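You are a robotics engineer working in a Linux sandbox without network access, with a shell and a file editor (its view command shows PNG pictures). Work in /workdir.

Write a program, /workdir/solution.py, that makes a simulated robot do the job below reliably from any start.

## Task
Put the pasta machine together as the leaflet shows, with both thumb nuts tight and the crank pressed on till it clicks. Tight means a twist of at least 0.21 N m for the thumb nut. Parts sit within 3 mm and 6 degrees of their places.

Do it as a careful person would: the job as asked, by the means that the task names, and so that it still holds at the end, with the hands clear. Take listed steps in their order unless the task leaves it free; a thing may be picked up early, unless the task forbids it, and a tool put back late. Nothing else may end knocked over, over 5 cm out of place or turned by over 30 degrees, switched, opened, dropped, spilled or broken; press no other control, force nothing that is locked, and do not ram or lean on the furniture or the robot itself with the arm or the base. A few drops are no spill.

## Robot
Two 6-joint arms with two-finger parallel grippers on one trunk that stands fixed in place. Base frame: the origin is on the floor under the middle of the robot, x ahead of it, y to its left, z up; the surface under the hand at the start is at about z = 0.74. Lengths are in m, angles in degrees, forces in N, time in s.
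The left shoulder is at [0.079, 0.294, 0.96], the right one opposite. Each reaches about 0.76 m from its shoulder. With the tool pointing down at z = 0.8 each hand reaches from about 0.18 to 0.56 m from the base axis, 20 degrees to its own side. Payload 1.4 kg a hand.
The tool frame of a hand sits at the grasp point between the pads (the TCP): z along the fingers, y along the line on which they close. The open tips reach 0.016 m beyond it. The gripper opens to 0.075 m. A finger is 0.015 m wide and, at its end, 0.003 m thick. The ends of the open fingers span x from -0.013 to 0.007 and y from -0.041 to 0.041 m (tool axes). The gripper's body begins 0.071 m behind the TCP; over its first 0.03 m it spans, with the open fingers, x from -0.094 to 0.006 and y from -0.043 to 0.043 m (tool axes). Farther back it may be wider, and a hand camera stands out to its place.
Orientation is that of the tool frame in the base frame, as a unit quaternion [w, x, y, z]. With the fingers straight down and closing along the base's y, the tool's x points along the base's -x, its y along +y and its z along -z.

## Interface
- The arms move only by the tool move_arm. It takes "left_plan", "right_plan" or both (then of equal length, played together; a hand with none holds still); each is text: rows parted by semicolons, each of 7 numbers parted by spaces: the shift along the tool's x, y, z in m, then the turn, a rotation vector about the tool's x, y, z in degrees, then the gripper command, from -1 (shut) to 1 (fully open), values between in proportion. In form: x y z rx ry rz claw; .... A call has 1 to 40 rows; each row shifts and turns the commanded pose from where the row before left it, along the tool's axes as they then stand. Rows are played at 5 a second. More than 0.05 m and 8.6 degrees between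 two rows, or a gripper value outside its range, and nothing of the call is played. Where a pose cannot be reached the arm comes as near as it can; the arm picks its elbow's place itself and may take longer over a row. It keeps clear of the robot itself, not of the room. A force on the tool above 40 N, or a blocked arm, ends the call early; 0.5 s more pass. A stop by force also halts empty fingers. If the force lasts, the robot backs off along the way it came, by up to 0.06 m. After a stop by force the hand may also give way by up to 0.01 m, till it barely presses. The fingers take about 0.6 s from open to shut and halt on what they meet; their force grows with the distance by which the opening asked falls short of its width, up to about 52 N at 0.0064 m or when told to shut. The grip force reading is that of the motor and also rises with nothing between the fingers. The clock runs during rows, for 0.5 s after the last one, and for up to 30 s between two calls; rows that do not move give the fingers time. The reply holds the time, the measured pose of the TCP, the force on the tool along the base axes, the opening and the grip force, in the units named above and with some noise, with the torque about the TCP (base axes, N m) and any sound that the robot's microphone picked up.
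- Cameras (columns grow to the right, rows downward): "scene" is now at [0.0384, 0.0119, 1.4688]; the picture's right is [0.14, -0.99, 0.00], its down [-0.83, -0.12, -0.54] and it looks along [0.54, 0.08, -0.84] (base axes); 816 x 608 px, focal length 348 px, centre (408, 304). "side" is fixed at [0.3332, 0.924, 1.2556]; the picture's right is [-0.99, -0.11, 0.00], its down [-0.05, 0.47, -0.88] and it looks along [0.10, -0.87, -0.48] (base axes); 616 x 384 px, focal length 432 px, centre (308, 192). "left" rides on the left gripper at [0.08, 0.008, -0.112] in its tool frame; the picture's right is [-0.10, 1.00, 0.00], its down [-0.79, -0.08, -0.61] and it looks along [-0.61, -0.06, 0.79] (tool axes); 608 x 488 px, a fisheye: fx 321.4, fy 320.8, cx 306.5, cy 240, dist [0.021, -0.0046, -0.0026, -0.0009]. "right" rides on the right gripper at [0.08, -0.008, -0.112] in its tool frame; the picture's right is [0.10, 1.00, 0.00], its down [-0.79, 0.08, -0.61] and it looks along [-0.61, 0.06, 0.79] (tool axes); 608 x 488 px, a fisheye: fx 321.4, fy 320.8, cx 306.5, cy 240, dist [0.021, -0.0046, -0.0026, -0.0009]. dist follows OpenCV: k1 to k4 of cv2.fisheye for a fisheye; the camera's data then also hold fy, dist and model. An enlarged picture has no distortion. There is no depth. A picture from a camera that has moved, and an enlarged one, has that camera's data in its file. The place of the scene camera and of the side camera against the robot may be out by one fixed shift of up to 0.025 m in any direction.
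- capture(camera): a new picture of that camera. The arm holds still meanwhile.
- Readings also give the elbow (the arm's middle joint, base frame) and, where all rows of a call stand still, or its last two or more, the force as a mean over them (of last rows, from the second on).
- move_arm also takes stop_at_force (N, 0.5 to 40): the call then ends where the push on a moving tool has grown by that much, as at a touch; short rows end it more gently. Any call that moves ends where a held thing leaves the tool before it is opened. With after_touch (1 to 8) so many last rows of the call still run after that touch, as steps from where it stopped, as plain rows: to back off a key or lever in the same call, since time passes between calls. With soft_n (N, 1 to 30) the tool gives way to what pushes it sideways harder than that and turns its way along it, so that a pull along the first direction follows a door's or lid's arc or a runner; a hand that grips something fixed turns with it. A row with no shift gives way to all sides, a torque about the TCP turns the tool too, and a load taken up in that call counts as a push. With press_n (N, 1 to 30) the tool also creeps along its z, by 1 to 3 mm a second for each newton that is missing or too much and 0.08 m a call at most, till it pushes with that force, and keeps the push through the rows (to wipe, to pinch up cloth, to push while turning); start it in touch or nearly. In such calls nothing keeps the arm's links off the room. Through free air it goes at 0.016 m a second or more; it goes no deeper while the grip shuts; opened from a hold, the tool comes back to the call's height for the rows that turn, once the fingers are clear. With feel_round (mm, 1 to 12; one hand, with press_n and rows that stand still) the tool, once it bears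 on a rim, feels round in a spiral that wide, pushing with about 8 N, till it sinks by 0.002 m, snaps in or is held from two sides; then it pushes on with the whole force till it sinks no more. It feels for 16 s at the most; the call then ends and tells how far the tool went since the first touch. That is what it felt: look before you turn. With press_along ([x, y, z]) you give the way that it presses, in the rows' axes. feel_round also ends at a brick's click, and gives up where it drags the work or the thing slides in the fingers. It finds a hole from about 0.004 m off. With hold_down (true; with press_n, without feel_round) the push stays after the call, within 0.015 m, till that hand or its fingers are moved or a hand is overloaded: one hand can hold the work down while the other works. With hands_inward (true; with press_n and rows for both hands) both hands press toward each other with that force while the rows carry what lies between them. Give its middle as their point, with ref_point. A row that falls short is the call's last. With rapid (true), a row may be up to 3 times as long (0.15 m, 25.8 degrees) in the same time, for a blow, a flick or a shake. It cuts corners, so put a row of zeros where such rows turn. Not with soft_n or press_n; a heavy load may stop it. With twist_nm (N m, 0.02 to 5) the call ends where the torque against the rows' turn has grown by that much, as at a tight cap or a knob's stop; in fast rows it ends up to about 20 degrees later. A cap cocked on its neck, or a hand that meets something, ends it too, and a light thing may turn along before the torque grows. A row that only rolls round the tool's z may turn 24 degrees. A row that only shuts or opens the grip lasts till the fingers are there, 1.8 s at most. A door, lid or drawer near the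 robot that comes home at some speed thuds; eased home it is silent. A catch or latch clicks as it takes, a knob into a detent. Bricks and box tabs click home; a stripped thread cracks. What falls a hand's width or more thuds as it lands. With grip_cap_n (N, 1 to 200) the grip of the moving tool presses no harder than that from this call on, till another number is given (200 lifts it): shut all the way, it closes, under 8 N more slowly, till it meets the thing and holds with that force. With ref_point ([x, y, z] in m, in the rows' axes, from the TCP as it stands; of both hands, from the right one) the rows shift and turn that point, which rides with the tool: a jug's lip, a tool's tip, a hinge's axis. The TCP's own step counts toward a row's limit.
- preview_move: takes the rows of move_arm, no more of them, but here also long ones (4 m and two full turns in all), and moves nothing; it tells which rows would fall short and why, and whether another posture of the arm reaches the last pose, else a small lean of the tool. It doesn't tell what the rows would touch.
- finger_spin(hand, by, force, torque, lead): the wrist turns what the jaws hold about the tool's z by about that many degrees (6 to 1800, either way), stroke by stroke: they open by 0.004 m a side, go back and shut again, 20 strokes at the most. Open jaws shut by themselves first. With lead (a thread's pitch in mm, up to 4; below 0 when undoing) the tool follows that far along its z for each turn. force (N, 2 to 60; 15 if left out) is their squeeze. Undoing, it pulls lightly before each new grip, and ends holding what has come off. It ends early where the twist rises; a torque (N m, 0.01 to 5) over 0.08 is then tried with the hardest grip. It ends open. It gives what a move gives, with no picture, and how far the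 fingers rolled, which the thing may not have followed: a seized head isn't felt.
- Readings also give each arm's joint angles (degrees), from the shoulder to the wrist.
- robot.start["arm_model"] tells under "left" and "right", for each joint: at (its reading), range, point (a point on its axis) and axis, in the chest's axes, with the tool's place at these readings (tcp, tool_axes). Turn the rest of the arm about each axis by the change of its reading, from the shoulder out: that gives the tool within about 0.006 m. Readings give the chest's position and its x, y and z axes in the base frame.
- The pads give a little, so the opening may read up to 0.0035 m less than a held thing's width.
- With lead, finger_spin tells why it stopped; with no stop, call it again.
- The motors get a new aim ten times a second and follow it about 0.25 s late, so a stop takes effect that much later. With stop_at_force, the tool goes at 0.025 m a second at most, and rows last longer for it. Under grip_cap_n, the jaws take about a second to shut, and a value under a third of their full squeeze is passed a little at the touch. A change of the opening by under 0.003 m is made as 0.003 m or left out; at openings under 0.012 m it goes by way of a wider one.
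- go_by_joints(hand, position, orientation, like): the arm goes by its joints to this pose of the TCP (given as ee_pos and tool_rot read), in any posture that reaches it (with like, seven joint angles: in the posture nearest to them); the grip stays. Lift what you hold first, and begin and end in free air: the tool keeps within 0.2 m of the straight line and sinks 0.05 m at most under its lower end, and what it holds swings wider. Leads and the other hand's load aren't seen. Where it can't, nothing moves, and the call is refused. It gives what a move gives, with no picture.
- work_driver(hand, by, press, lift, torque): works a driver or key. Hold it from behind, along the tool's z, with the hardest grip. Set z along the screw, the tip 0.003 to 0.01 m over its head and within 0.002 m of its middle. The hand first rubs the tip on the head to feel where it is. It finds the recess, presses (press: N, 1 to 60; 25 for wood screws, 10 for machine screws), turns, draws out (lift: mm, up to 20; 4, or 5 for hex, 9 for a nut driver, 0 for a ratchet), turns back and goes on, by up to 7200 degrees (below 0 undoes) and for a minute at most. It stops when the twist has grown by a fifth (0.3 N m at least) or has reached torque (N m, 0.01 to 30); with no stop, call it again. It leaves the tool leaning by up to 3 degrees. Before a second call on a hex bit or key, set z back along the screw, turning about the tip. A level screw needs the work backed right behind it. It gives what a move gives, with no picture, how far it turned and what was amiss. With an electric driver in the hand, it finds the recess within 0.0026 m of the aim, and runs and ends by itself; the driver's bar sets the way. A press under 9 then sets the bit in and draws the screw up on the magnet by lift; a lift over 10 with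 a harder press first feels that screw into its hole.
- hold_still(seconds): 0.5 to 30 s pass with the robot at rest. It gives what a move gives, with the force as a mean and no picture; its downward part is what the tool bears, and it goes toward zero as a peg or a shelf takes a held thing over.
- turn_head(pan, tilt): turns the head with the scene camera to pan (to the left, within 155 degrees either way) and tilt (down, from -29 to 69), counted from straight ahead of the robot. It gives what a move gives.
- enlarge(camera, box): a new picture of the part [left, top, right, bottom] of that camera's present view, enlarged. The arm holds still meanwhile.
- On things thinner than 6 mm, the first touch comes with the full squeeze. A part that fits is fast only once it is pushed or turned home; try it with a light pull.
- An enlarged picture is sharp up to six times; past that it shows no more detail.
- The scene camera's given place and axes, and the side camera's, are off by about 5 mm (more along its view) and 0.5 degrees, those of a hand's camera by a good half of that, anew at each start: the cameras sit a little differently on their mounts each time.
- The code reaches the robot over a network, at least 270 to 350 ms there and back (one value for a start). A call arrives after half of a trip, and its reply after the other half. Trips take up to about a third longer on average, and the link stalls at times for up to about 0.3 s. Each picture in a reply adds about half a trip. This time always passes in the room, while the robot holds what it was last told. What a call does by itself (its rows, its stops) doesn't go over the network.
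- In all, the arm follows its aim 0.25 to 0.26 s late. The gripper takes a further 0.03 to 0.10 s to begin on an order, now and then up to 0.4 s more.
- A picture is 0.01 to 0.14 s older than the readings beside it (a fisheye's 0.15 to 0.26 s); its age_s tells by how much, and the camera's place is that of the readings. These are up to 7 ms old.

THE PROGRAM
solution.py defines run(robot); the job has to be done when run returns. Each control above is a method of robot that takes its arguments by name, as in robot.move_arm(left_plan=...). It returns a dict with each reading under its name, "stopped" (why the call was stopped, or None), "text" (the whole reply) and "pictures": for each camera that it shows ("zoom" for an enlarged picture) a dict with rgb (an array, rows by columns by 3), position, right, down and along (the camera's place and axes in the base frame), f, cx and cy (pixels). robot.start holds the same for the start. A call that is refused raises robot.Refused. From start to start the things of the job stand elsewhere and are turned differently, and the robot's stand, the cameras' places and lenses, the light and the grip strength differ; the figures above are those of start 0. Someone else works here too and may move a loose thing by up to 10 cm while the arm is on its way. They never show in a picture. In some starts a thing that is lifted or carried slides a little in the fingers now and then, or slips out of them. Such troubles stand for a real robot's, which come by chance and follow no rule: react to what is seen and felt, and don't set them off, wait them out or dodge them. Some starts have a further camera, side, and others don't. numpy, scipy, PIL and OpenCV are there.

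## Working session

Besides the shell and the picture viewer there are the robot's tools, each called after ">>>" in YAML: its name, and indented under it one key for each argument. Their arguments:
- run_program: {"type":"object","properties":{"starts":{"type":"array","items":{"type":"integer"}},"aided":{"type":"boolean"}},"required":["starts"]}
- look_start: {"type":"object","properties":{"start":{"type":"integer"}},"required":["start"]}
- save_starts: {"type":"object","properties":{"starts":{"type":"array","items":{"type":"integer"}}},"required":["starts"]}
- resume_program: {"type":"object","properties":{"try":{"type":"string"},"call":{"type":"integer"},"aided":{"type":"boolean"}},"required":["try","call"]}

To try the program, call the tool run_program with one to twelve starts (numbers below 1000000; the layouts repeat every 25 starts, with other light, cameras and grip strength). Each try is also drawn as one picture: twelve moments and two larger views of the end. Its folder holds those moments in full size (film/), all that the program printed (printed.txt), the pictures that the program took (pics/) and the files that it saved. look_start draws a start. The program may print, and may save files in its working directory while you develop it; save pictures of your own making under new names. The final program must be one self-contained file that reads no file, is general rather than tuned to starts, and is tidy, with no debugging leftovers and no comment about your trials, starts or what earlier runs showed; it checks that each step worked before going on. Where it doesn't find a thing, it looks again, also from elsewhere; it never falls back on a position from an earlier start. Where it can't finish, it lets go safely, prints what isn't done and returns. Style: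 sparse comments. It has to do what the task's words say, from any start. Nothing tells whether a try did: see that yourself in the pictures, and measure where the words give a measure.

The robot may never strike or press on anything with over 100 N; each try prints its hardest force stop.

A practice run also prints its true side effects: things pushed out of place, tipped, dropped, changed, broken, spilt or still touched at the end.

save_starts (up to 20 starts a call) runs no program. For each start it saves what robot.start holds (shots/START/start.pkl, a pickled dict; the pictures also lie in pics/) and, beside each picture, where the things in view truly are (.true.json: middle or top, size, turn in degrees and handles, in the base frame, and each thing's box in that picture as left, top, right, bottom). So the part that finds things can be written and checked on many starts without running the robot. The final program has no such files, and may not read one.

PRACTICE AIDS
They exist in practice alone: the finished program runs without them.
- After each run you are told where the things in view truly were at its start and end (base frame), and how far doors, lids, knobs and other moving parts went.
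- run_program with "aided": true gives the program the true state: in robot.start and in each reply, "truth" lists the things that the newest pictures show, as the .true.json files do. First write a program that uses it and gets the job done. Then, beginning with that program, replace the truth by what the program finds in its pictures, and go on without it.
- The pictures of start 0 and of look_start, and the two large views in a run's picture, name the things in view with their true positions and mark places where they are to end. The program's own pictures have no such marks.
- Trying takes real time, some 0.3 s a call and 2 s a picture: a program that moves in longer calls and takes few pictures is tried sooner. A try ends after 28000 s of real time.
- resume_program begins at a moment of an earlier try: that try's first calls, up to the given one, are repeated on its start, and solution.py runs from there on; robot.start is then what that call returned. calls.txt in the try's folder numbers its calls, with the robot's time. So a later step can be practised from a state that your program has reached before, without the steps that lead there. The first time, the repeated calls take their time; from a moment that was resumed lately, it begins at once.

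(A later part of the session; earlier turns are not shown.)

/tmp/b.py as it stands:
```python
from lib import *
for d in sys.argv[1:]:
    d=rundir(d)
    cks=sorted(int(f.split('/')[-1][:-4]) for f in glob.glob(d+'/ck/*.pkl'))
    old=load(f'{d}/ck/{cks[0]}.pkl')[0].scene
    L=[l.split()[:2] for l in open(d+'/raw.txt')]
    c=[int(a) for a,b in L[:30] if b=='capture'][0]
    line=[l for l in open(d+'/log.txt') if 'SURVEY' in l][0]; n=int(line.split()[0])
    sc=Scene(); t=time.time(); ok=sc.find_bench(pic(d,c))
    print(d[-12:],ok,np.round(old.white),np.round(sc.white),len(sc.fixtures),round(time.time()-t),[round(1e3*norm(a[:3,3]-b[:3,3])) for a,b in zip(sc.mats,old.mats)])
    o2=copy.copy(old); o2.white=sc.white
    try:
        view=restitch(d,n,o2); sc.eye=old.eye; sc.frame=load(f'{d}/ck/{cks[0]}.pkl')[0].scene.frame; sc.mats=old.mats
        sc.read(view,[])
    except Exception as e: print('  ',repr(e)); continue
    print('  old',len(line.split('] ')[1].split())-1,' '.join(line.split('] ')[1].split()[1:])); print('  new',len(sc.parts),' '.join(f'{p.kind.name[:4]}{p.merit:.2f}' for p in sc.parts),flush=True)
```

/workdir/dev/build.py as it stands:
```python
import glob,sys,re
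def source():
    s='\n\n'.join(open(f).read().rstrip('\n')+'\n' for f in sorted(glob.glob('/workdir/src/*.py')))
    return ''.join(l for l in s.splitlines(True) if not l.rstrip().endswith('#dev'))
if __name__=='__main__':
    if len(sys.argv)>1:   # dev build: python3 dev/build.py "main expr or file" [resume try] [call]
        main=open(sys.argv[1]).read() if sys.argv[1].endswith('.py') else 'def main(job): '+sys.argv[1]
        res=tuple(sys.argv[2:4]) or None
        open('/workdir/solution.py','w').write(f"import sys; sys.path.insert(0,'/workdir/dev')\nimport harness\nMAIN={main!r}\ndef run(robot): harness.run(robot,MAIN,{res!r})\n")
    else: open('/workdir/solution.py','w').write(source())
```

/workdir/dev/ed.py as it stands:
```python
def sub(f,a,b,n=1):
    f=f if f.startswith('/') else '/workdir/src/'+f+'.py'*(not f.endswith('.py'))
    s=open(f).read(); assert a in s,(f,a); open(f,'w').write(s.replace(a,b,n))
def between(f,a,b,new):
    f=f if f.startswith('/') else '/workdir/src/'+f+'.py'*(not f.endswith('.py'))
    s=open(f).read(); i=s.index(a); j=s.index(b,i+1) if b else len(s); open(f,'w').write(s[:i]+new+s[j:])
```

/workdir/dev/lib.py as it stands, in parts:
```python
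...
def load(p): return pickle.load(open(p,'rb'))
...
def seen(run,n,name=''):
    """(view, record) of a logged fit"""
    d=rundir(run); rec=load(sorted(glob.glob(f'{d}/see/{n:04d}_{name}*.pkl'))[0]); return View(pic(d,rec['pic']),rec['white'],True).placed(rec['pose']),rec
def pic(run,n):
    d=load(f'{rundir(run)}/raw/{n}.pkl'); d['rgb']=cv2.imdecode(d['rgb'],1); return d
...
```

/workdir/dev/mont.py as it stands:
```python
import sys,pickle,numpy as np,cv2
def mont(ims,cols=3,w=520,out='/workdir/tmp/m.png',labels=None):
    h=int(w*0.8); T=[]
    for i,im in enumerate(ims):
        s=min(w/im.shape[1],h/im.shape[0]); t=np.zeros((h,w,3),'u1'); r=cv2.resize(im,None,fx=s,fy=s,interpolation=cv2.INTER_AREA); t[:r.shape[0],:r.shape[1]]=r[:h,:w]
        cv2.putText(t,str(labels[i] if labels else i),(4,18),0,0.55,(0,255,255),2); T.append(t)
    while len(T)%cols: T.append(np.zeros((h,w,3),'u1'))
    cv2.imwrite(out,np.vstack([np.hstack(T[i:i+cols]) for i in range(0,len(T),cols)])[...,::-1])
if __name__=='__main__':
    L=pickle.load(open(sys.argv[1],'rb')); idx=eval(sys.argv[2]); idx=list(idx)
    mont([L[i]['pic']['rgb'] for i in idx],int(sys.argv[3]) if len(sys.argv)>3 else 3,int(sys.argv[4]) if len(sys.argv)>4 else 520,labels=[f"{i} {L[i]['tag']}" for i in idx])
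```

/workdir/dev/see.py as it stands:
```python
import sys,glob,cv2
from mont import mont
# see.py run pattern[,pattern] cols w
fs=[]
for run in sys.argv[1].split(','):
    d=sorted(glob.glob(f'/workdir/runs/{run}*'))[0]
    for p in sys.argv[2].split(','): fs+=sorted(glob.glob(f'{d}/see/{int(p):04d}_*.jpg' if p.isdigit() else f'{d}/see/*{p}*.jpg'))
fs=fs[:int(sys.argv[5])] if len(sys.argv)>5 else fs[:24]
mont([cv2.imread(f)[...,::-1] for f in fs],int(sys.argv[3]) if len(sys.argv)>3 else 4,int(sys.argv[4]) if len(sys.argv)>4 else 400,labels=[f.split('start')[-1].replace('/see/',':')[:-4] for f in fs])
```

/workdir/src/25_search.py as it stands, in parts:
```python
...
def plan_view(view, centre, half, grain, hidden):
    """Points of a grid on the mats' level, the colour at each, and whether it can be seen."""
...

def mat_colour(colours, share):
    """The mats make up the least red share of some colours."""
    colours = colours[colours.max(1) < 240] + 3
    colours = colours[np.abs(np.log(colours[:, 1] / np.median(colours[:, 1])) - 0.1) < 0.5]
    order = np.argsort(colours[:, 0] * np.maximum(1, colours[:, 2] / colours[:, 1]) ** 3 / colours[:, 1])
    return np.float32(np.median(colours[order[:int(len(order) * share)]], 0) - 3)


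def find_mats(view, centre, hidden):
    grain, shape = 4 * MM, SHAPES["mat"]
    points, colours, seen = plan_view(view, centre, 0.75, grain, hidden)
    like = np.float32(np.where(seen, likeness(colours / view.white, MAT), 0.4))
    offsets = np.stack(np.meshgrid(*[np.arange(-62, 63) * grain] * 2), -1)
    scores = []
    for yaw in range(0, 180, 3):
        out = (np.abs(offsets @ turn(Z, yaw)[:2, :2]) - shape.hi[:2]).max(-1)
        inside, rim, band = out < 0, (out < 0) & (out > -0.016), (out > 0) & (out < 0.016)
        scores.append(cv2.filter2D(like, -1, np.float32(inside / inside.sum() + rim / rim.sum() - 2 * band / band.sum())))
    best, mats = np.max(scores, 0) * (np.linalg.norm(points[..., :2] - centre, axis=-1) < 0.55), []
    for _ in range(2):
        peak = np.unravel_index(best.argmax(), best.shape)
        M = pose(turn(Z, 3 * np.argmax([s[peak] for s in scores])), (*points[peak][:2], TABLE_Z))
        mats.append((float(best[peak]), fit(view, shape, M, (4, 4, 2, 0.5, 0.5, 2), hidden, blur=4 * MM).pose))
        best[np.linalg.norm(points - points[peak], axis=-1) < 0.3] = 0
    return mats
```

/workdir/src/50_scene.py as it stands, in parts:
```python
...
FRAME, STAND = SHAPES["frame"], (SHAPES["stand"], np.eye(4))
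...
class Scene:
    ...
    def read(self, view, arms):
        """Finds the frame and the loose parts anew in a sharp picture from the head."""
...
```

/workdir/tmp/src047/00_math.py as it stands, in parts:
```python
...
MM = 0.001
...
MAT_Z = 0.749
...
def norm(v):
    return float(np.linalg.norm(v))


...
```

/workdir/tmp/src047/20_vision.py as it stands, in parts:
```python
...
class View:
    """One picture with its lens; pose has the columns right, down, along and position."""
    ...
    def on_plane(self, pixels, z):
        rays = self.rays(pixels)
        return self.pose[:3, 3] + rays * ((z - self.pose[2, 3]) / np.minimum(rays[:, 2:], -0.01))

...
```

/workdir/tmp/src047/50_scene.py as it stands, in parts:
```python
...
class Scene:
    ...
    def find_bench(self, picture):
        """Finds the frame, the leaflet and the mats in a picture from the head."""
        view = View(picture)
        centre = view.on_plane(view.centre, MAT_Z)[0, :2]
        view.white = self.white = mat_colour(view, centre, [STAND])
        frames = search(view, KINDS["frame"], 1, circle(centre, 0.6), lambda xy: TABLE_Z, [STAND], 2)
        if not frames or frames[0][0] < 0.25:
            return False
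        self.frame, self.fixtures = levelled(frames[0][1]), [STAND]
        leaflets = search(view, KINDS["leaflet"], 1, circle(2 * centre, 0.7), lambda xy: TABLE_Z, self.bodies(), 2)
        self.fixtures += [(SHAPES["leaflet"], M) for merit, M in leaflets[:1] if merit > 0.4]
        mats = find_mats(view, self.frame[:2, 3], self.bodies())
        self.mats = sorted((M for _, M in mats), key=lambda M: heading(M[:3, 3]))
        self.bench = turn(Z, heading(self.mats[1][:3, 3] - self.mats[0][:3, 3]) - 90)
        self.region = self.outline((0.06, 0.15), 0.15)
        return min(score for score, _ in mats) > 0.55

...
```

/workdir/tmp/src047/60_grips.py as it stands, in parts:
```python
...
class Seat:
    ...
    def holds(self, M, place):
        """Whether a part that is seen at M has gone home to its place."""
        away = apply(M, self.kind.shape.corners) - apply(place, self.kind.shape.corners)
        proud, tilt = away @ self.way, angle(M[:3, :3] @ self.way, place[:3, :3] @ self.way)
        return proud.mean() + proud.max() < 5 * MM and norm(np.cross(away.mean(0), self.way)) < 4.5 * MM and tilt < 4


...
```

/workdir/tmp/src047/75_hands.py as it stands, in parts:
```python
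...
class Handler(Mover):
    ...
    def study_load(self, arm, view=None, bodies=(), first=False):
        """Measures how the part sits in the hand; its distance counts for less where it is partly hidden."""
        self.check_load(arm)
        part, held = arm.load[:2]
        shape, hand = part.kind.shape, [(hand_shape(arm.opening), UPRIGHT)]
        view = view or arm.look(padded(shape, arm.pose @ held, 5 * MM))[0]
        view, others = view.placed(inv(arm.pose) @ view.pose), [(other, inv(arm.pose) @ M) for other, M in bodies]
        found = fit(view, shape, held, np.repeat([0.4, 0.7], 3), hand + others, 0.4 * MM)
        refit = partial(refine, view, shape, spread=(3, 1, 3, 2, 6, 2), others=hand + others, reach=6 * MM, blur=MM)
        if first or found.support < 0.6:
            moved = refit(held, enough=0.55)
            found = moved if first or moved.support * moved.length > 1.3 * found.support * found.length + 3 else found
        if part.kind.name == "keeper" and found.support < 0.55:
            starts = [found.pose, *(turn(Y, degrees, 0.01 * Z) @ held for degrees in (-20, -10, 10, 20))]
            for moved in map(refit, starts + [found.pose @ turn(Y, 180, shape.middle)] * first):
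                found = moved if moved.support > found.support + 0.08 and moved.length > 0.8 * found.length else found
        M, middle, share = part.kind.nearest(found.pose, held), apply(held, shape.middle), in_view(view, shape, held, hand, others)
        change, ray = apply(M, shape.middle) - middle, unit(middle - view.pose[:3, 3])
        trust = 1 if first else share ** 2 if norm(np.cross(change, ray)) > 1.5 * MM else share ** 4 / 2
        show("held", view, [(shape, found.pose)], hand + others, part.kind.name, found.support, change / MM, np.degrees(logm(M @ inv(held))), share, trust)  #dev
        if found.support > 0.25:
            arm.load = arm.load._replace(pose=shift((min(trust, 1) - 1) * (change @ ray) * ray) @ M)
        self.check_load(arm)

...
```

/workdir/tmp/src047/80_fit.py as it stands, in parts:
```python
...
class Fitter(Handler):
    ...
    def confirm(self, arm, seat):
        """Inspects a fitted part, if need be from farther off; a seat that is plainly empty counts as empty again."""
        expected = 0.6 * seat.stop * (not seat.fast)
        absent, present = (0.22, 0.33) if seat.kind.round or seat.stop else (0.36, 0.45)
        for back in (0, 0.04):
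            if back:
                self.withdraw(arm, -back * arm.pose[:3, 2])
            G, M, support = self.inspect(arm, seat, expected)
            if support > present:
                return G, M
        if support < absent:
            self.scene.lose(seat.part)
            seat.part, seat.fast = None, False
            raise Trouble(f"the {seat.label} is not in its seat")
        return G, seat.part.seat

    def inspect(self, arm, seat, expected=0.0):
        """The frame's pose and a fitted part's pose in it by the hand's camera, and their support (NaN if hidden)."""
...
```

```bash
cd /workdir; awk '$1+0>=1006' runs/047_start139/log.txt | grep -v " way " | cut -c1-200 | head -60; grep -h "SEE seated guard" runs/04[357]_start*/log.txt | cut -c1-120; cd dev; rm -f ../tmp/m.png; python3 see.py 047_start139 "822,906,910,922" 3 640
```

```text
1006 SURVEY [401.51 -68.31] -111.88 guar0.60 feed0.94 cran0.36
1006 plan guard [0.37 0.24 0.82] 1.38 (0 4) False
1008 SEE spot guard 0.66 0.77 [-5.12 2.88 -0.11] 1.12
1011 at grip [0.06 0.27 -0.01] [0.14 0.07 -0.52 0.29 -0.36 0.04]
1012 gripped 13.40 13.40 [0.35 0.65 0.85]
1013 lifted 13.40 [0.08 -0.25 -0.59 0.37 -0.36 0.02] [-1.00 0.20 -3.60]
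1014 SEE held guard 0.78 [1.20 -0.99 0.76] [0.27 -0.06 -0.09] 1.00 1
1014 MARK taken t=2025 real=3202 cpu=322
1014 shortfall 0
1016 SEE held guard 0.70 [0.14 0.05 0.14] [-0.08 -0.30 0.07] 1.00 0.50
1016 SEE aim 0.65 [-2.16 -0.02 -1.49] [0.18 -0.17 -0.28]
1019 hover 19.55 [-0.89 0.36 0.00] [0.15 -0.26 -0.43 0.19 -0.27 -0.09]
1020 SEE held guard 0.57 [0.05 -0.02 0.02] [-0.07 0.13 -0.03] 1.00 0.50
1020 SEE aim 0.50 [-0.18 -0.88 -0.66] [-0.51 0.07 0.11]
1020 MARK hover t=2037 real=3216 cpu=324
1021 peck 0 5.80 -> 4.85 [-0.00 0.00 0.00] [-0.05 -0.73 0.00] [0.04 -0.24 0.05]
1022 peck 0 -5.00 -> -0.55 [-0.00 0.00 0.00] [-0.17 -0.81 0.00] [0.04 -0.29 0.10]
1023 shove -0.69 [-1.79 -0.47 0.00]
1024 SEE held guard 0.60 [-0.23 -0.00 -0.27] [-0.04 0.42 0.11] 0.88 0.30
1024 SEE aim 0.54 [-0.30 1.81 -1.32] [-0.28 0.20 0.04]
1024 home? 0.88 [-0.57 0.58 0.00]
1028 SEE seated guard 0.65 [0.21 0.71 -0.24] [-0.05 1.01 0.09] 0.98
1028 MARK guard t=2050 real=3241 cpu=326
1028 plan feed table [0.26 -0.36 0.76] 9.53 (1 33) False
1031 SEE spot feed table 0.90 0.93 [-0.72 -1.61 -3.43] 0.59
1036 at grip [-0.33 0.28 -0.05] [0.01 0.15 -0.14 0.32 -0.39 -0.17]
1037 gripped 47.00 48.20 [-0.25 0.85 -0.13]
1038 lifted 47.00 [0.05 0.05 -0.09 0.42 -0.67 -0.20] [0.00 -0.40 -2.10]
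1039 SEE held feed table 0.87 [0.67 1.03 -0.17] [-8.21 1.76 1.15] 1.00 1
1039 MARK taken t=2074 real=3257 cpu=327
1039 shortfall 0
1043 SEE held feed table 0.83 [0.04 -0.00 -0.07] [-0.01 0.07 0.07] 1.00 0.50
1043 SEE aim 0.37 [2.07 -0.20 0.10] [-0.29 -0.16 0.02]
1046 hover 14.96 [-0.57 -0.85 0.00] [0.15 0.53 0.12 0.23 -0.19 -0.11]
1047 SEE held feed table 0.84 [-0.01 0.03 0.01] [-0.10 -0.07 -0.02] 1.00 0.50
1047 SEE aim 0.37 [-0.39 0.61 0.16] [-0.00 0.09 0.23]
1047 MARK hover t=2087 real=3273 cpu=329
1048 peck 0 3.00 -> 3.96 [-0.00 0.00 0.00] [0.52 0.46 0.00] [0.30 -0.13 0.33]
1049 shove 0.50 [0.62 -0.90 0.00]
1050 SEE held feed table 0.85 [-0.04 0.00 0.02] [0.19 -0.75 -0.02] 1.00 0.50
1050 SEE aim 0.37 [-0.55 0.49 -0.15] [0.02 0.08 0.18]
1050 home? 0.66 [0.77 -0.20 0.00]
1054 SEE seated feed table 0.80 [0.59 -0.58 0.48] [-0.00 0.61 0.07] 1.00
1054 MARK feed table t=2098 real=3294 cpu=330
1054 plan crank [0.32 -0.48 0.76] 3.06 (1 5) False
1056 SEE spot crank 0.36 0.47 [-3.05 -0.36 4.25] 1.59
1061 at grip [0.51 0.11 -0.48] [-0.23 0.04 -0.10 0.25 -0.60 -0.11]
1062 gripped 20.80 21.40 [0.11 0.55 -0.82]
1064 lifted 20.80 [-0.10 -0.65 0.13 0.31 -0.44 0.02] [3.00 -3.90 -2.40]
1065 SEE held crank 0.48 [-0.71 0.74 0.80] [-2.16 3.16 -1.18] 1.00 1
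1065 MARK taken t=2123 real=3320 cpu=339
1065 shortfall 0
1069 SEE held crank 0.53 [0.06 -0.05 -0.18] [0.38 0.58 -0.02] 1.00 0.50
1069 SEE aim 0.35 [-1.16 -0.75 0.60] [-0.07 0.12 -0.52]
1073 hover 25.75 [0.00 -1.48 0.85] [-0.27 0.21 0.05 0.24 0.03 -0.18]
1074 SEE held crank 0.56 [0.11 0.02 -0.05] [0.14 0.36 0.19] 1.00 0.50
1074 SEE aim 0.37 [-0.01 -0.58 0.07] [0.03 0.01 -0.05]
1074 MARK hover t=2140 real=3340 cpu=344
1075 peck 0 12.50 -> 14.16 [0.00 0.00 0.00] [0.00 0.32 0.55] [0.04 -0.02 0.09]
1076 peck 0 -3.84 -> 1.68 [0.00 0.00 0.00] [0.00 1.16 -0.87] [0.47 -0.32 0.05]
986 SEE seated guard 0.75 [-1.72 0.44 -0.65] [0.03 0.55 -0.23] 0.30
933 SEE seated guard 0.64 [-2.35 -0.98 -0.10] [-0.13 1.22 0.27] 0.20
866 SEE seated guard 0.66 [-0.24 0.47 -0.05] [-0.04 0.64 -0.12] 0.98
942 SEE seated guard 0.83 [-0.52 -0.33 -0.01] [-0.02 0.53 -0.50] 0.31
1029 SEE seated guard 0.55 [1.03 -0.03 0.92] [-0.09 -0.47 0.29] 0.78
989 SEE seated guard 0.65 [-0.49 0.38 0.24] [-0.03 0.71 -0.02] 0.98
883 SEE seated guard 0.72 [-0.92 0.15 0.25] [-0.14 0.56 0.63] 0.20
934 SEE seated guard 0.65 [-0.47 0.74 -0.08] [0.06 0.57 -0.21] 0.98
910 SEE seated guard 0.60 [-3.78 -0.01 0.55] [-0.25 1.67 0.56] 0.19
912 SEE seated guard 0.67 [0.14 0.43 -0.32] [-0.04 -0.26 0.45] 0.28
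991 SEE seated guard 0.89 [-2.01 -0.88 0.67] [-0.30 0.97 -0.02] 0.21
1678 SEE seated guard 0.71 [4.12 0.55 -2.63] [0.27 0.16 0.84] 0.97
829 SEE seated guard 0.66 [-1.02 0.98 -0.04] [0.21 0.46 -0.20] 0.30
910 SEE seated guard 0.80 [0.80 6.78 3.42] [2.13 0.09 -0.27] 0.50
1028 SEE seated guard 0.65 [0.21 0.71 -0.24] [-0.05 1.01 0.09] 0.98
1202 SEE seated guard 0.47 [0.84 -0.00 0.89] [0.19 -0.38 0.42] 0.98
963 SEE seated guard 0.69 [1.01 -0.39 0.39] [-0.24 1.02 0.04] 0.98
937 SEE seated guard 0.73 [1.55 0.29 -0.67] [0.28 -0.75 0.37] 0.31
928 SEE seated guard 0.61 [-0.30 0.24 0.26] [0.18 0.49 1.16] 0.23
915 SEE seated guard 0.52 [-1.93 0.22 0.07] [-0.17 1.29 -0.48] 0.74
1243 SEE seated guard 0.71 [3.28 1.42 -2.44] [0.40 0.43 1.03] 0.97
```

View /workdir/tmp/m.png

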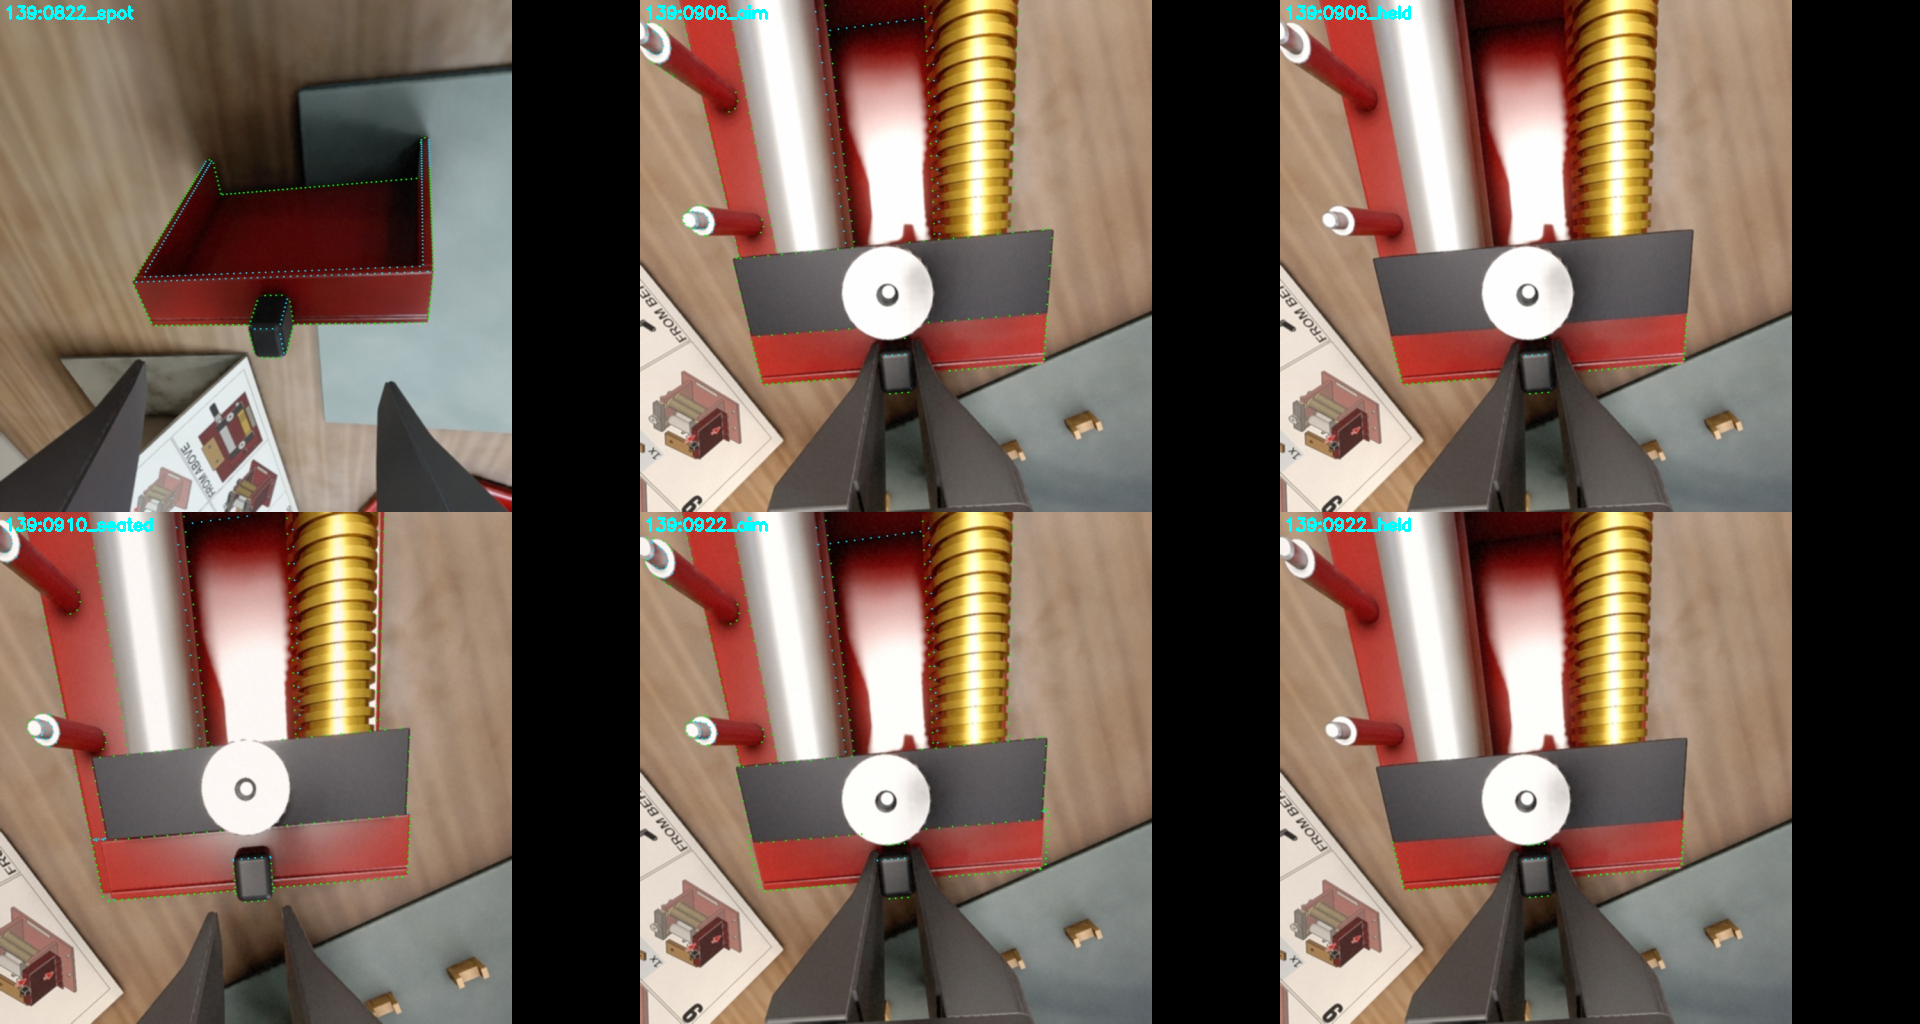

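```bash
cd /workdir; cat > /tmp/c.py <<'E'
import re,glob,numpy as np
for f in sorted(glob.glob('/workdir/runs/04[3457]_start*/log.txt')):
    L=open(f).read().splitlines()
    H=[]
    for i,l in enumerate(L):
        m=re.match(r'(\d+) SEE held ([a-z ]+) ([\d.]+) \[(.*?)\] \[(.*?)\] ([\d.e-]+) ([\d.e-]+)',l)
        if m: H.append((int(m[1]),m[2],float(m[3]),np.array(m[4].split(),float),float(m[6]),float(m[7])))
    for i,h in enumerate(H):
        n,name,sup,ch,share,trust=h
        if np.linalg.norm(ch)>2.5 and abs(trust-share**4/2)<0.02 and share>0.6:
            nxt=[x for x in H[i+1:i+4] if x[1]==name and x[5]!=1]
            print(f[-20:-8],n,name,sup,ch,share,'->',[(x[0],list(map(float,x[3])),x[4]) for x in nxt[:2]])
E
python3 /tmp/c.py; grep -c AGAIN runs/04[357]_start*/log.txt | grep -v ":0"; grep -B1 AGAIN runs/04[357]_start*/log.txt | grep seated | cut -c1-170; grep -n "def holds" -A10 src/60_grips.py; cat tmp/w1.txt tmp/w2.txt
```

```text
044_start111 919 nut 0.55 [-1.25  0.14  2.3 ] 1.0 -> []
044_start117 251 grooved roller 0.47 [ 1.04  0.04 -3.27] 0.62 -> []
044_start117 741 block 0.76 [-1.69  0.29  2.97] 1.0 -> [(746, [-0.15, -0.01, -0.05], 0.57), (754, [0.05, -0.04, 0.1], 0.41)]
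047_start139 393 block 0.61 [-1.01  0.09  2.91] 1.0 -> [(398, [-0.22, -0.22, 0.42], 1.0), (402, [-0.14, 0.28, -0.01], 0.82)]
047_start139 869 guard 0.66 [-1.53  0.64  5.62] 1.0 -> [(893, [0.14, -0.08, -0.12], 1.0), (899, [0.02, -0.03, 0.03], 0.57)]
047_start139 953 guard 0.68 [-1.56 -0.72  4.28] 1.0 -> [(958, [-0.56, 0.48, 0.02], 0.59), (966, [-2.71, -0.15, 6.42], 0.45)]
047_start150 564 keeper 0.67 [ 1.9   0.43 -1.74] 0.93 -> []
047_start151 240 smooth roller 0.55 [ 0.91  0.14 -2.85] 1.0 -> [(244, [0.24, 0.03, -0.22], 1.0), (249, [-0.08, -0.07, 0.15], 0.52)]
047_start151 291 gear 0.38 [ 1.19  0.05 -2.33] 0.87 -> [(296, [0.25, -0.0, 0.14], 0.33)]
runs/043_start100/log.txt:1
runs/043_start101/log.txt:1
runs/043_start113/log.txt:1
runs/045_start144/log.txt:2
runs/047_start139/log.txt:1
runs/047_start141/log.txt:1
runs/047_start150/log.txt:2
runs/047_start151/log.txt:1
runs/043_start100/log.txt-597 SEE seated gear side keeper 0.69 [0.14 -0.82 2.54] [-0.07 0.04 0.24] 0.95
runs/043_start101/log.txt-279 SEE seated upper front gear 0.58 [-3.04 -0.38 1.63] [-0.00 0.21 0.38] 0.40
runs/043_start113/log.txt-433 SEE seated front gear side block 0.58 [0.06 -1.76 2.56] [-0.54 0.01 -0.15] 0.79
runs/045_start144/log.txt-1005 SEE seated crank side keeper 0.53 [0.57 3.70 2.80] [1.17 0.29 -0.30] 0.97
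runs/045_start144/log.txt-1151 SEE seated crank side keeper 0.54 [-1.18 3.18 2.92] [1.09 0.85 -0.26] 0.97
runs/047_start139/log.txt-910 SEE seated guard 0.80 [0.80 6.78 3.42] [2.13 0.09 -0.27] 0.50
runs/047_start141/log.txt-228 SEE seated lower back gear 0.48 [-3.36 -0.26 1.56] [-0.00 0.41 -0.42] 0.20
runs/047_start150/log.txt-450 SEE seated back gear side block 0.68 [0.07 -2.38 2.61] [-0.93 -0.65 0.26] 0.65
runs/047_start150/log.txt-557 SEE seated gear side keeper 0.62 [-0.21 0.24 2.30] [-0.09 -2.26 -0.16] 0.92
runs/047_start151/log.txt-817 SEE seated feed table 0.65 [-2.06 -0.08 2.24] [-0.30 -0.48 0.03] 1.00
75:    def holds(self, M, place):
76-        """Whether a part that is seen at M has gone home to its place."""
77-        away = apply(M, self.kind.shape.corners) - apply(place, self.kind.shape.corners)
78-        proud, tilt = away @ self.way, angle(M[:3, :3] @ self.way, place[:3, :3] @ self.way)
79-        return proud.mean() + proud.max() < 5 * MM and norm(np.cross(away.mean(0), self.way)) < 4.5 * MM and tilt < 4
80-
81-
82-def leaflet_steps():
83-    """The seats in the leaflet's order; within a step the order is free."""
84-    slots, plates = list(zip(("front", "back"), SLOTS)), list(zip(("gear side", "crank side"), PLATES))
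85-    steps = []
```

```bash
cd /workdir; cat > /tmp/e.py <<'E'
from ed import *
sub('75_hands','''        trust = 1 if first else share ** 2 if norm(np.cross(change, ray)) > 1.5 * MM else share ** 4 / 2
''','''        slid = norm(np.cross(change, ray)) > 1.5 * MM or norm(change) > 3.5 * MM
        trust = 1 if first else share ** 2 if slid else share ** 4 / 2
''')
sub('80_fit','''        expected = 0.6 * seat.stop * (not seat.fast)
''','''        expected, seen = 0.6 * seat.stop * (not seat.fast), None
''')
sub('80_fit','''            if support > present:
                return G, M
        if support < absent:
''','''            seen = (G, M) if support > present else seen
            if seen and (seat.stop or seat.holds(seen[1], seat.part.seat)):
                break
        if not seen and support < absent:
''')
sub('80_fit','''        return G, seat.part.seat

    def inspect''','''        return seen or (G, seat.part.seat)

    def inspect''')
E
./py /tmp/e.py; sleep 200; cat tmp/w1.txt tmp/w2.txt
```

```text
047_start141 True [248. 253. 253.] [194. 195. 198.] 1 20 [670, 25]
  old 13 guar0.64 groo0.36 groo0.30 feed0.40 keep0.64 keep0.56 driv0.26 bloc0.85 bloc0.78 bloc0.74 bloc0.26 cran0.28 nut0.17
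  new 10 groo0.35 groo0.31 keep0.23 keep0.22 driv0.27 gear0.21 gear0.20 gear0.20 nut0.29 nut0.19
047_start139 True [109. 118. 113.] [119. 129. 124.] 2 2 [5, 7]
  old 19 guar0.56 groo0.48 groo0.44 feed0.87 keep0.70 keep0.43 driv0.44 smoo0.33 bloc0.79 bloc0.77 bloc0.68 bloc0.67 gear0.43 gear0.38 gear0.37 gear0.35 cran0.27 nut0.53 nut0.49
  new 19 guar0.57 groo0.46 groo0.43 feed0.86 keep0.69 keep0.43 driv0.44 smoo0.31 bloc0.79 bloc0.78 bloc0.69 bloc0.67 gear0.40 gear0.35 gear0.35 gear0.32 cran0.28 nut0.51 nut0.49
047_start148 True [133. 149. 143.] [138. 152. 148.] 2 1 [3, 5]
  old 19 guar0.60 groo0.52 groo0.51 feed0.52 keep0.71 keep0.68 driv0.42 smoo0.36 bloc0.78 bloc0.72 bloc0.68 bloc0.68 gear0.37 gear0.36 gear0.35 gear0.31 cran0.25 nut0.50 nut0.46
  new 19 guar0.60 groo0.52 groo0.49 feed0.52 keep0.71 keep0.68 driv0.43 smoo0.34 bloc0.78 bloc0.73 bloc0.70 bloc0.70 gear0.38 gear0.38 gear0.36 gear0.33 cran0.25 nut0.52 nut0.46
047_start168 True [124. 129. 128.] [139. 144. 144.] 2 15 [10, 11]
  old 19 guar0.50 groo0.54 groo0.46 feed0.58 keep0.71 keep0.63 driv0.52 smoo0.34 bloc0.83 bloc0.80 bloc0.78 bloc0.70 gear0.37 gear0.33 gear0.29 gear0.24 cran0.30 nut0.42 nut0.30
  new 19 guar0.52 groo0.51 groo0.41 feed0.55 keep0.71 keep0.63 driv0.47 smoo0.29 bloc0.82 bloc0.80 bloc0.79 bloc0.70 gear0.33 gear0.30 gear0.26 gear0.25 cran0.28 nut0.44 nut0.21
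047_start194 True [115. 117. 103.] [115. 117. 101.] 2 2 [11, 12]
  old 19 guar0.55 groo0.45 groo0.45 feed0.86 keep0.52 keep0.45 driv0.46 smoo0.29 bloc0.73 bloc0.73 bloc0.70 bloc0.69 gear0.42 gear0.41 gear0.39 gear0.36 cran0.35 nut0.63 nut0.44
  new 19 guar0.56 groo0.47 groo0.47 feed0.87 keep0.54 keep0.46 driv0.48 smoo0.31 bloc0.74 bloc0.73 bloc0.71 bloc0.69 gear0.41 gear0.40 gear0.38 gear0.35 cran0.37 nut0.63 nut0.45
045_start121 True [131. 145. 144.] [135. 148. 147.] 2 2 [8, 6]
  old 19 guar0.57 groo0.49 groo0.47 feed0.39 keep0.79 keep0.77 driv0.35 smoo0.33 bloc0.74 bloc0.71 bloc0.66 bloc0.58 gear0.46 gear0.45 gear0.42 gear0.33 cran0.24 nut0.40 nut0.38
  new 19 guar0.57 groo0.48 groo0.46 feed0.39 keep0.79 keep0.77 driv0.35 smoo0.31 bloc0.74 bloc0.71 bloc0.66 bloc0.59 gear0.45 gear0.44 gear0.41 gear0.33 cran0.23 nut0.39 nut0.37
045_start138 True [ 99. 116. 109.] [125. 147. 142.] 2 2 [8, 5]
  old 18 guar0.53 groo0.52 groo0.47 feed0.42 keep0.67 keep0.63 driv0.38 smoo0.30 bloc0.82 bloc0.78 bloc0.76 gear0.49 gear0.47 gear0.45 gear0.42 cran0.26 nut0.57 nut0.47
  new 17 guar0.56 groo0.49 groo0.44 feed0.42 keep0.66 keep0.63 driv0.35 bloc0.82 bloc0.78 bloc0.76 gear0.40 gear0.38 gear0.38 gear0.33 cran0.28 nut0.65 nut0.56
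```

```bash
cd /workdir; pkill -f /tmp/b.py; cp tmp/src047/25_search.py tmp/src047/50_scene.py src/; cat > /tmp/a.py <<'E'
from lib import *
def est(colours,b0):
    colours = colours + 3
    colours = colours[np.abs(np.log(colours[:, 1] / np.median(colours[:, 1])) - 0.1) < 0.5]
    order = np.argsort(colours[:, 0] * np.maximum(b0, colours[:, 2] / colours[:, 1]) ** 3 / colours[:, 1])
    return np.float32(np.median(colours[order[:len(order) // 12]], 0) - 3)
D=sorted(glob.glob('/workdir/runs/04[01357]_start*'))[::-1]
for d in D[int(sys.argv[1])::2]:
        cks=sorted(int(f.split('/')[-1][:-4]) for f in glob.glob(d+'/ck/*.pkl'))
        sc=load(f'{d}/ck/{cks[0]}.pkl')[0].scene
        L=[l.split()[:2] for l in open(d+'/raw.txt')]
        c=[int(a) for a,b in L[:30] if b=='capture'][0]
        v=View(pic(d,c)); centre=v.on_plane(v.centre,MAT_Z)[0,:2]
        pts,col,seen=plan_view(v,centre,0.5,0.01,[STAND])
        out=[]
        for b0 in (1,1.06,1.12):
            v=View(pic(d,c),est(col[seen],b0))
            m=find_mats(v,centre,[STAND])
            out.append(f"{np.round(v.white)} "+' '.join(f"{s:.2f}/{1e3*min(norm(M[:3,3]-N[:3,3]) for N in sc.mats):.0f}" for s,M in m)+' |')
        print(d[-12:],*out,flush=True)
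E
./py /tmp/a.py 0 > tmp/w1.txt & ./py /tmp/a.py 1 > tmp/w2.txt; wait; cat tmp/w1.txt tmp/w2.txt
```

```text
047_start194 [115. 117. 103.] 1.32/10 1.19/11 | [115. 117. 103.] 1.32/10 1.19/11 | [115. 117. 103.] 1.32/10 1.19/11 |
047_start151 [ 94. 104. 100.] 1.39/4 1.37/7 | [ 94. 104. 100.] 1.39/4 1.37/7 | [ 94. 104. 100.] 1.39/4 1.37/7 |
047_start148 [133. 149. 143.] 1.41/4 1.34/4 | [116. 133. 135.] 1.35/4 1.21/4 | [116. 133. 135.] 1.35/4 1.21/4 |
047_start139 [109. 118. 113.] 1.52/7 1.40/5 | [108. 117. 112.] 1.51/7 1.39/5 | [107. 117. 112.] 1.52/7 1.40/5 |
045_start144 [127. 126. 117.] 1.33/3 1.26/8 | [127. 126. 117.] 1.33/3 1.26/8 | [127. 126. 117.] 1.33/3 1.26/8 |
045_start134 [107. 119. 114.] 1.32/9 1.28/7 | [106. 118. 114.] 1.31/9 1.27/7 | [106. 118. 114.] 1.31/9 1.27/7 |
045_start127 [85. 96. 95.] 1.29/8 1.24/9 | [84. 96. 95.] 1.29/8 1.24/9 | [84. 96. 95.] 1.29/8 1.24/9 |
045_start122 [83. 89. 84.] 1.05/3 1.04/6 | [82. 87. 83.] 1.08/3 1.04/7 | [82. 87. 83.] 1.08/3 1.04/7 |
043_start119 [74. 81. 79.] 1.28/4 0.91/6 | [68. 76. 77.] 1.24/4 0.71/6 | [68. 76. 77.] 1.24/4 0.71/6 |
043_start109 [129. 150. 145.] 1.32/9 1.24/6 | [129. 150. 145.] 1.32/9 1.24/6 | [129. 150. 145.] 1.32/9 1.24/6 |
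043_start106 [ 92. 102.  94.] 1.30/8 0.99/7 | [ 92. 102.  94.] 1.30/8 0.99/7 | [ 92. 102.  94.] 1.30/8 0.99/7 |
043_start101 [102. 112. 107.] 1.38/7 1.33/7 | [100. 111. 107.] 1.38/7 1.31/7 | [100. 111. 107.] 1.38/7 1.31/7 |
/041_start98 [65. 78. 78.] 1.12/7 0.83/5 | [57. 68. 68.] 0.95/7 0.76/5 | [57. 68. 68.] 0.95/7 0.76/5 |
/041_start93 [95. 98. 90.] 1.39/9 1.22/11 | [95. 98. 90.] 1.39/9 1.22/11 | [95. 98. 90.] 1.39/9 1.22/11 |
/041_start88 [ 94. 100.  97.] 1.36/3 1.32/5 | [91. 99. 97.] 1.32/3 1.28/5 | [91. 99. 97.] 1.32/3 1.28/5 |
/041_start79 [75. 86. 85.] 1.31/2 0.54/1 | [75. 86. 85.] 1.31/2 0.54/1 | [75. 86. 85.] 1.31/2 0.54/1 |
/040_start73 [184. 193. 196.] 1.40/7 1.26/7 | [145. 160. 169.] 1.45/7 1.34/7 | [101. 117. 127.] 1.39/7 1.04/7 |
/040_start68 [80. 86. 83.] 1.30/7 1.20/8 | [80. 86. 83.] 1.30/7 1.20/8 | [80. 86. 83.] 1.30/7 1.20/8 |
/040_start55 [85. 93. 85.] 1.14/11 1.14/11 | [85. 93. 85.] 1.14/11 1.14/11 | [85. 93. 85.] 1.14/11 1.14/11 |
/040_start51 [131. 138. 136.] 1.53/5 1.37/7 | [102. 109. 111.] 1.45/5 1.39/7 | [101. 108. 111.] 1.45/5 1.39/7 |
047_start168 [124. 129. 128.] 1.51/10 1.26/11 | [83. 91. 94.] 1.23/11 1.10/10 | [82. 90. 93.] 1.23/11 1.08/10 |
047_start150 [88. 99. 99.] 1.17/6 1.08/6 | [63. 73. 75.] 1.23/7 0.70/6 | [63. 73. 75.] 1.23/7 0.70/6 |
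047_start141 [248. 253. 253.] 0.87/5 0.75/35 | [154. 183. 198.] 1.44/35 1.32/101 | [135. 164. 183.] 1.43/35 1.33/101 |
047_start129 [ 91. 105. 105.] 1.17/1 0.58/3 | [81. 96. 96.] 1.01/1 0.57/3 | [81. 96. 96.] 1.01/1 0.57/3 |
045_start138 [ 99. 116. 109.] 1.26/8 1.23/5 | [ 99. 116. 109.] 1.26/8 1.23/5 | [ 99. 116. 109.] 1.26/8 1.23/5 |
045_start130 [127. 139. 126.] 1.38/7 1.29/8 | [127. 139. 126.] 1.38/7 1.29/8 | [127. 139. 126.] 1.38/7 1.29/8 |
045_start124 [ 98. 104.  98.] 1.25/17 1.25/17 | [ 98. 104.  98.] 1.25/17 1.25/17 | [ 98. 104.  98.] 1.25/17 1.25/17 |
045_start121 [131. 145. 144.] 1.46/9 1.37/6 | [129. 142. 142.] 1.45/8 1.36/6 | [129. 142. 142.] 1.45/8 1.36/6 |
043_start113 [130. 133. 118.] 1.43/6 1.41/6 | [130. 133. 118.] 1.43/6 1.41/6 | [130. 133. 118.] 1.43/6 1.41/6 |
043_start108 [90. 99. 90.] 1.36/10 1.28/12 | [90. 99. 90.] 1.36/10 1.28/12 | [90. 99. 90.] 1.36/10 1.28/12 |
043_start102 [90. 97. 87.] 1.38/6 1.26/7 | [90. 97. 87.] 1.38/6 1.26/7 | [90. 97. 87.] 1.38/6 1.26/7 |
043_start100 [106. 123. 121.] 1.34/4 1.31/6 | [ 95. 112. 113.] 1.30/5 1.24/6 | [ 95. 112. 113.] 1.30/5 1.24/6 |
/041_start94 [80. 82. 77.] 1.28/8 1.28/3 | [80. 82. 77.] 1.27/8 1.26/3 | [80. 82. 77.] 1.27/8 1.27/3 |
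/041_start91 [123. 124. 110.] 1.44/2 1.41/5 | [122. 123. 110.] 1.43/2 1.39/5 | [122. 123. 110.] 1.43/2 1.39/5 |
/041_start82 [ 97. 102. 100.] 1.38/12 1.26/6 | [88. 94. 95.] 1.34/21 1.24/6 | [81. 89. 92.] 1.18/21 1.15/6 |
/041_start78 [114. 126. 123.] 1.45/7 1.34/8 | [ 94. 110. 112.] 1.30/8 1.17/7 | [ 91. 107. 110.] 1.28/8 1.07/7 |
/040_start71 [84. 94. 90.] 1.30/9 1.11/6 | [84. 93. 89.] 1.30/9 1.12/6 | [84. 93. 89.] 1.30/9 1.12/6 |
/040_start63 [144. 158. 163.] 1.29/10 1.16/9 | [134. 151. 159.] 1.28/10 1.18/9 | [ 75.  91. 101.] 1.21/9 0.66/11 |
/040_start54 [ 96. 109. 110.] 1.30/6 0.53/5 | [79. 91. 95.] 1.26/6 0.50/5 | [72. 84. 90.] 1.18/6 0.49/5 |
/040_start50 [124. 135. 132.] 1.41/4 1.35/4 | [102. 113. 115.] 1.36/4 1.33/4 | [102. 113. 114.] 1.36/4 1.32/4 |
```

```bash
cd /workdir; cat > /tmp/e.py <<'E'
from ed import *
between('25_search','def mat_colour(','def find_mats(','''def mat_colour(picture, centre, hidden):
    """The mats are the least red stretch of the table; in cold light they may look bluish too."""
    _, colours, seen = plan_view(View(picture), centre, 0.5, 0.01, hidden)
    colours, trials = colours[seen] + 3, []
    colours = colours[np.abs(np.log(colours[:, 1] / np.median(colours[:, 1])) - 0.1) < 0.5]
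    for blue in (1, 1.07, 1.14):
        order = np.argsort(colours[:, 0] * np.maximum(blue, colours[:, 2] / colours[:, 1]) ** 3 / colours[:, 1])
        white = np.float32(np.median(colours[order[:len(order) // 12]], 0) - 3)
        trials.append((sum(score for score, _ in find_mats(View(picture, white), centre, hidden)) - 3 * blue, white))
    return max(trials, key=lambda trial: trial[0])[1]


''')
sub('50_scene','mat_colour(view, centre, [STAND])','mat_colour(picture, centre, [STAND])')
E
cat dev/ed.py; ./py /tmp/e.py; sed -n '/^def mat_colour/,/^def find_mats/p' src/25_search.py
sed -i 's/; sc.mats=old.mats//; s/sc.eye=old.eye; sc.frame=load([^;]*scene.frame//' /tmp/b.py; sed -i 's/view=restitch(d,n,o2); */view=restitch(d,n,o2); view=view.placed(View(pic(d,c)).pose)/' /tmp/b.py; grep -n restitch /tmp/b.py; ./py /tmp/b.py 047_start141 & ./py /tmp/b.py 047_start168; wait
```

```text
def sub(f,a,b,n=1):
    f=f if f.startswith('/') else '/workdir/src/'+f+'.py'*(not f.endswith('.py'))
    s=open(f).read(); assert a in s,(f,a); open(f,'w').write(s.replace(a,b,n))
def between(f,a,b,new):
    f=f if f.startswith('/') else '/workdir/src/'+f+'.py'*(not f.endswith('.py'))
    s=open(f).read(); i=s.index(a); j=s.index(b,i+1) if b else len(s); open(f,'w').write(s[:i]+new+s[j:])
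def mat_colour(picture, centre, hidden):
    """The mats are the least red stretch of the table; in cold light they may look bluish too."""
    _, colours, seen = plan_view(View(picture), centre, 0.5, 0.01, hidden)
    colours, trials = colours[seen] + 3, []
    colours = colours[np.abs(np.log(colours[:, 1] / np.median(colours[:, 1])) - 0.1) < 0.5]
    for blue in (1, 1.07, 1.14):
        order = np.argsort(colours[:, 0] * np.maximum(blue, colours[:, 2] / colours[:, 1]) ** 3 / colours[:, 1])
        white = np.float32(np.median(colours[order[:len(order) // 12]], 0) - 3)
        trials.append((sum(score for score, _ in find_mats(View(picture, white), centre, hidden)) - 3 * blue, white))
    return max(trials, key=lambda trial: trial[0])[1]


def find_mats(view, centre, hidden):
13:        view=restitch(d,n,o2); view=view.placed(View(pic(d,c)).pose)
047_start168 True [124. 129. 128.] [124. 129. 128.] 2 4 [10, 11]
  old 19 guar0.50 groo0.54 groo0.46 feed0.58 keep0.71 keep0.63 driv0.52 smoo0.34 bloc0.83 bloc0.80 bloc0.78 bloc0.70 gear0.37 gear0.33 gear0.29 gear0.24 cran0.30 nut0.42 nut0.30
  new 19 guar0.50 groo0.54 groo0.45 feed0.58 keep0.71 keep0.63 driv0.52 smoo0.34 bloc0.83 bloc0.80 bloc0.78 bloc0.70 gear0.37 gear0.33 gear0.29 gear0.24 cran0.30 nut0.42 nut0.31
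047_start141 True [248. 253. 253.] [154. 183. 198.] 2 18 [33, 102]
  old 13 guar0.64 groo0.36 groo0.30 feed0.40 keep0.64 keep0.56 driv0.26 bloc0.85 bloc0.78 bloc0.74 bloc0.26 cran0.28 nut0.17
  new 19 guar0.63 groo0.49 groo0.48 feed0.40 keep0.70 keep0.64 driv0.48 smoo0.34 bloc0.85 bloc0.78 bloc0.68 bloc0.24 gear0.32 gear0.31 gear0.31 gear0.26 cran0.32 nut0.54 nut0.52
```

```bash
cd /workdir; cd dev; timeout 300 python3 fakesim.py "[3,16]" "job.assemble(); job.retire()" 2>&1 | tail -8; cd ..; python3 dev/build.py; python3 -m py_compile solution.py && wc -l solution.py; grep -n "note(\|show(\|mark(\|#dev\|open(" solution.py | head; python3 -m pyflakes solution.py 2>&1 | head; cp solution.py tmp/sol048.py
```

```text
3 calls 595 simtime 821 cpu 55 fitted 19
16 calls 602 simtime 828 cpu 66 fitted 19
3171 solution.py
python3.13: No module named pyflakes
```

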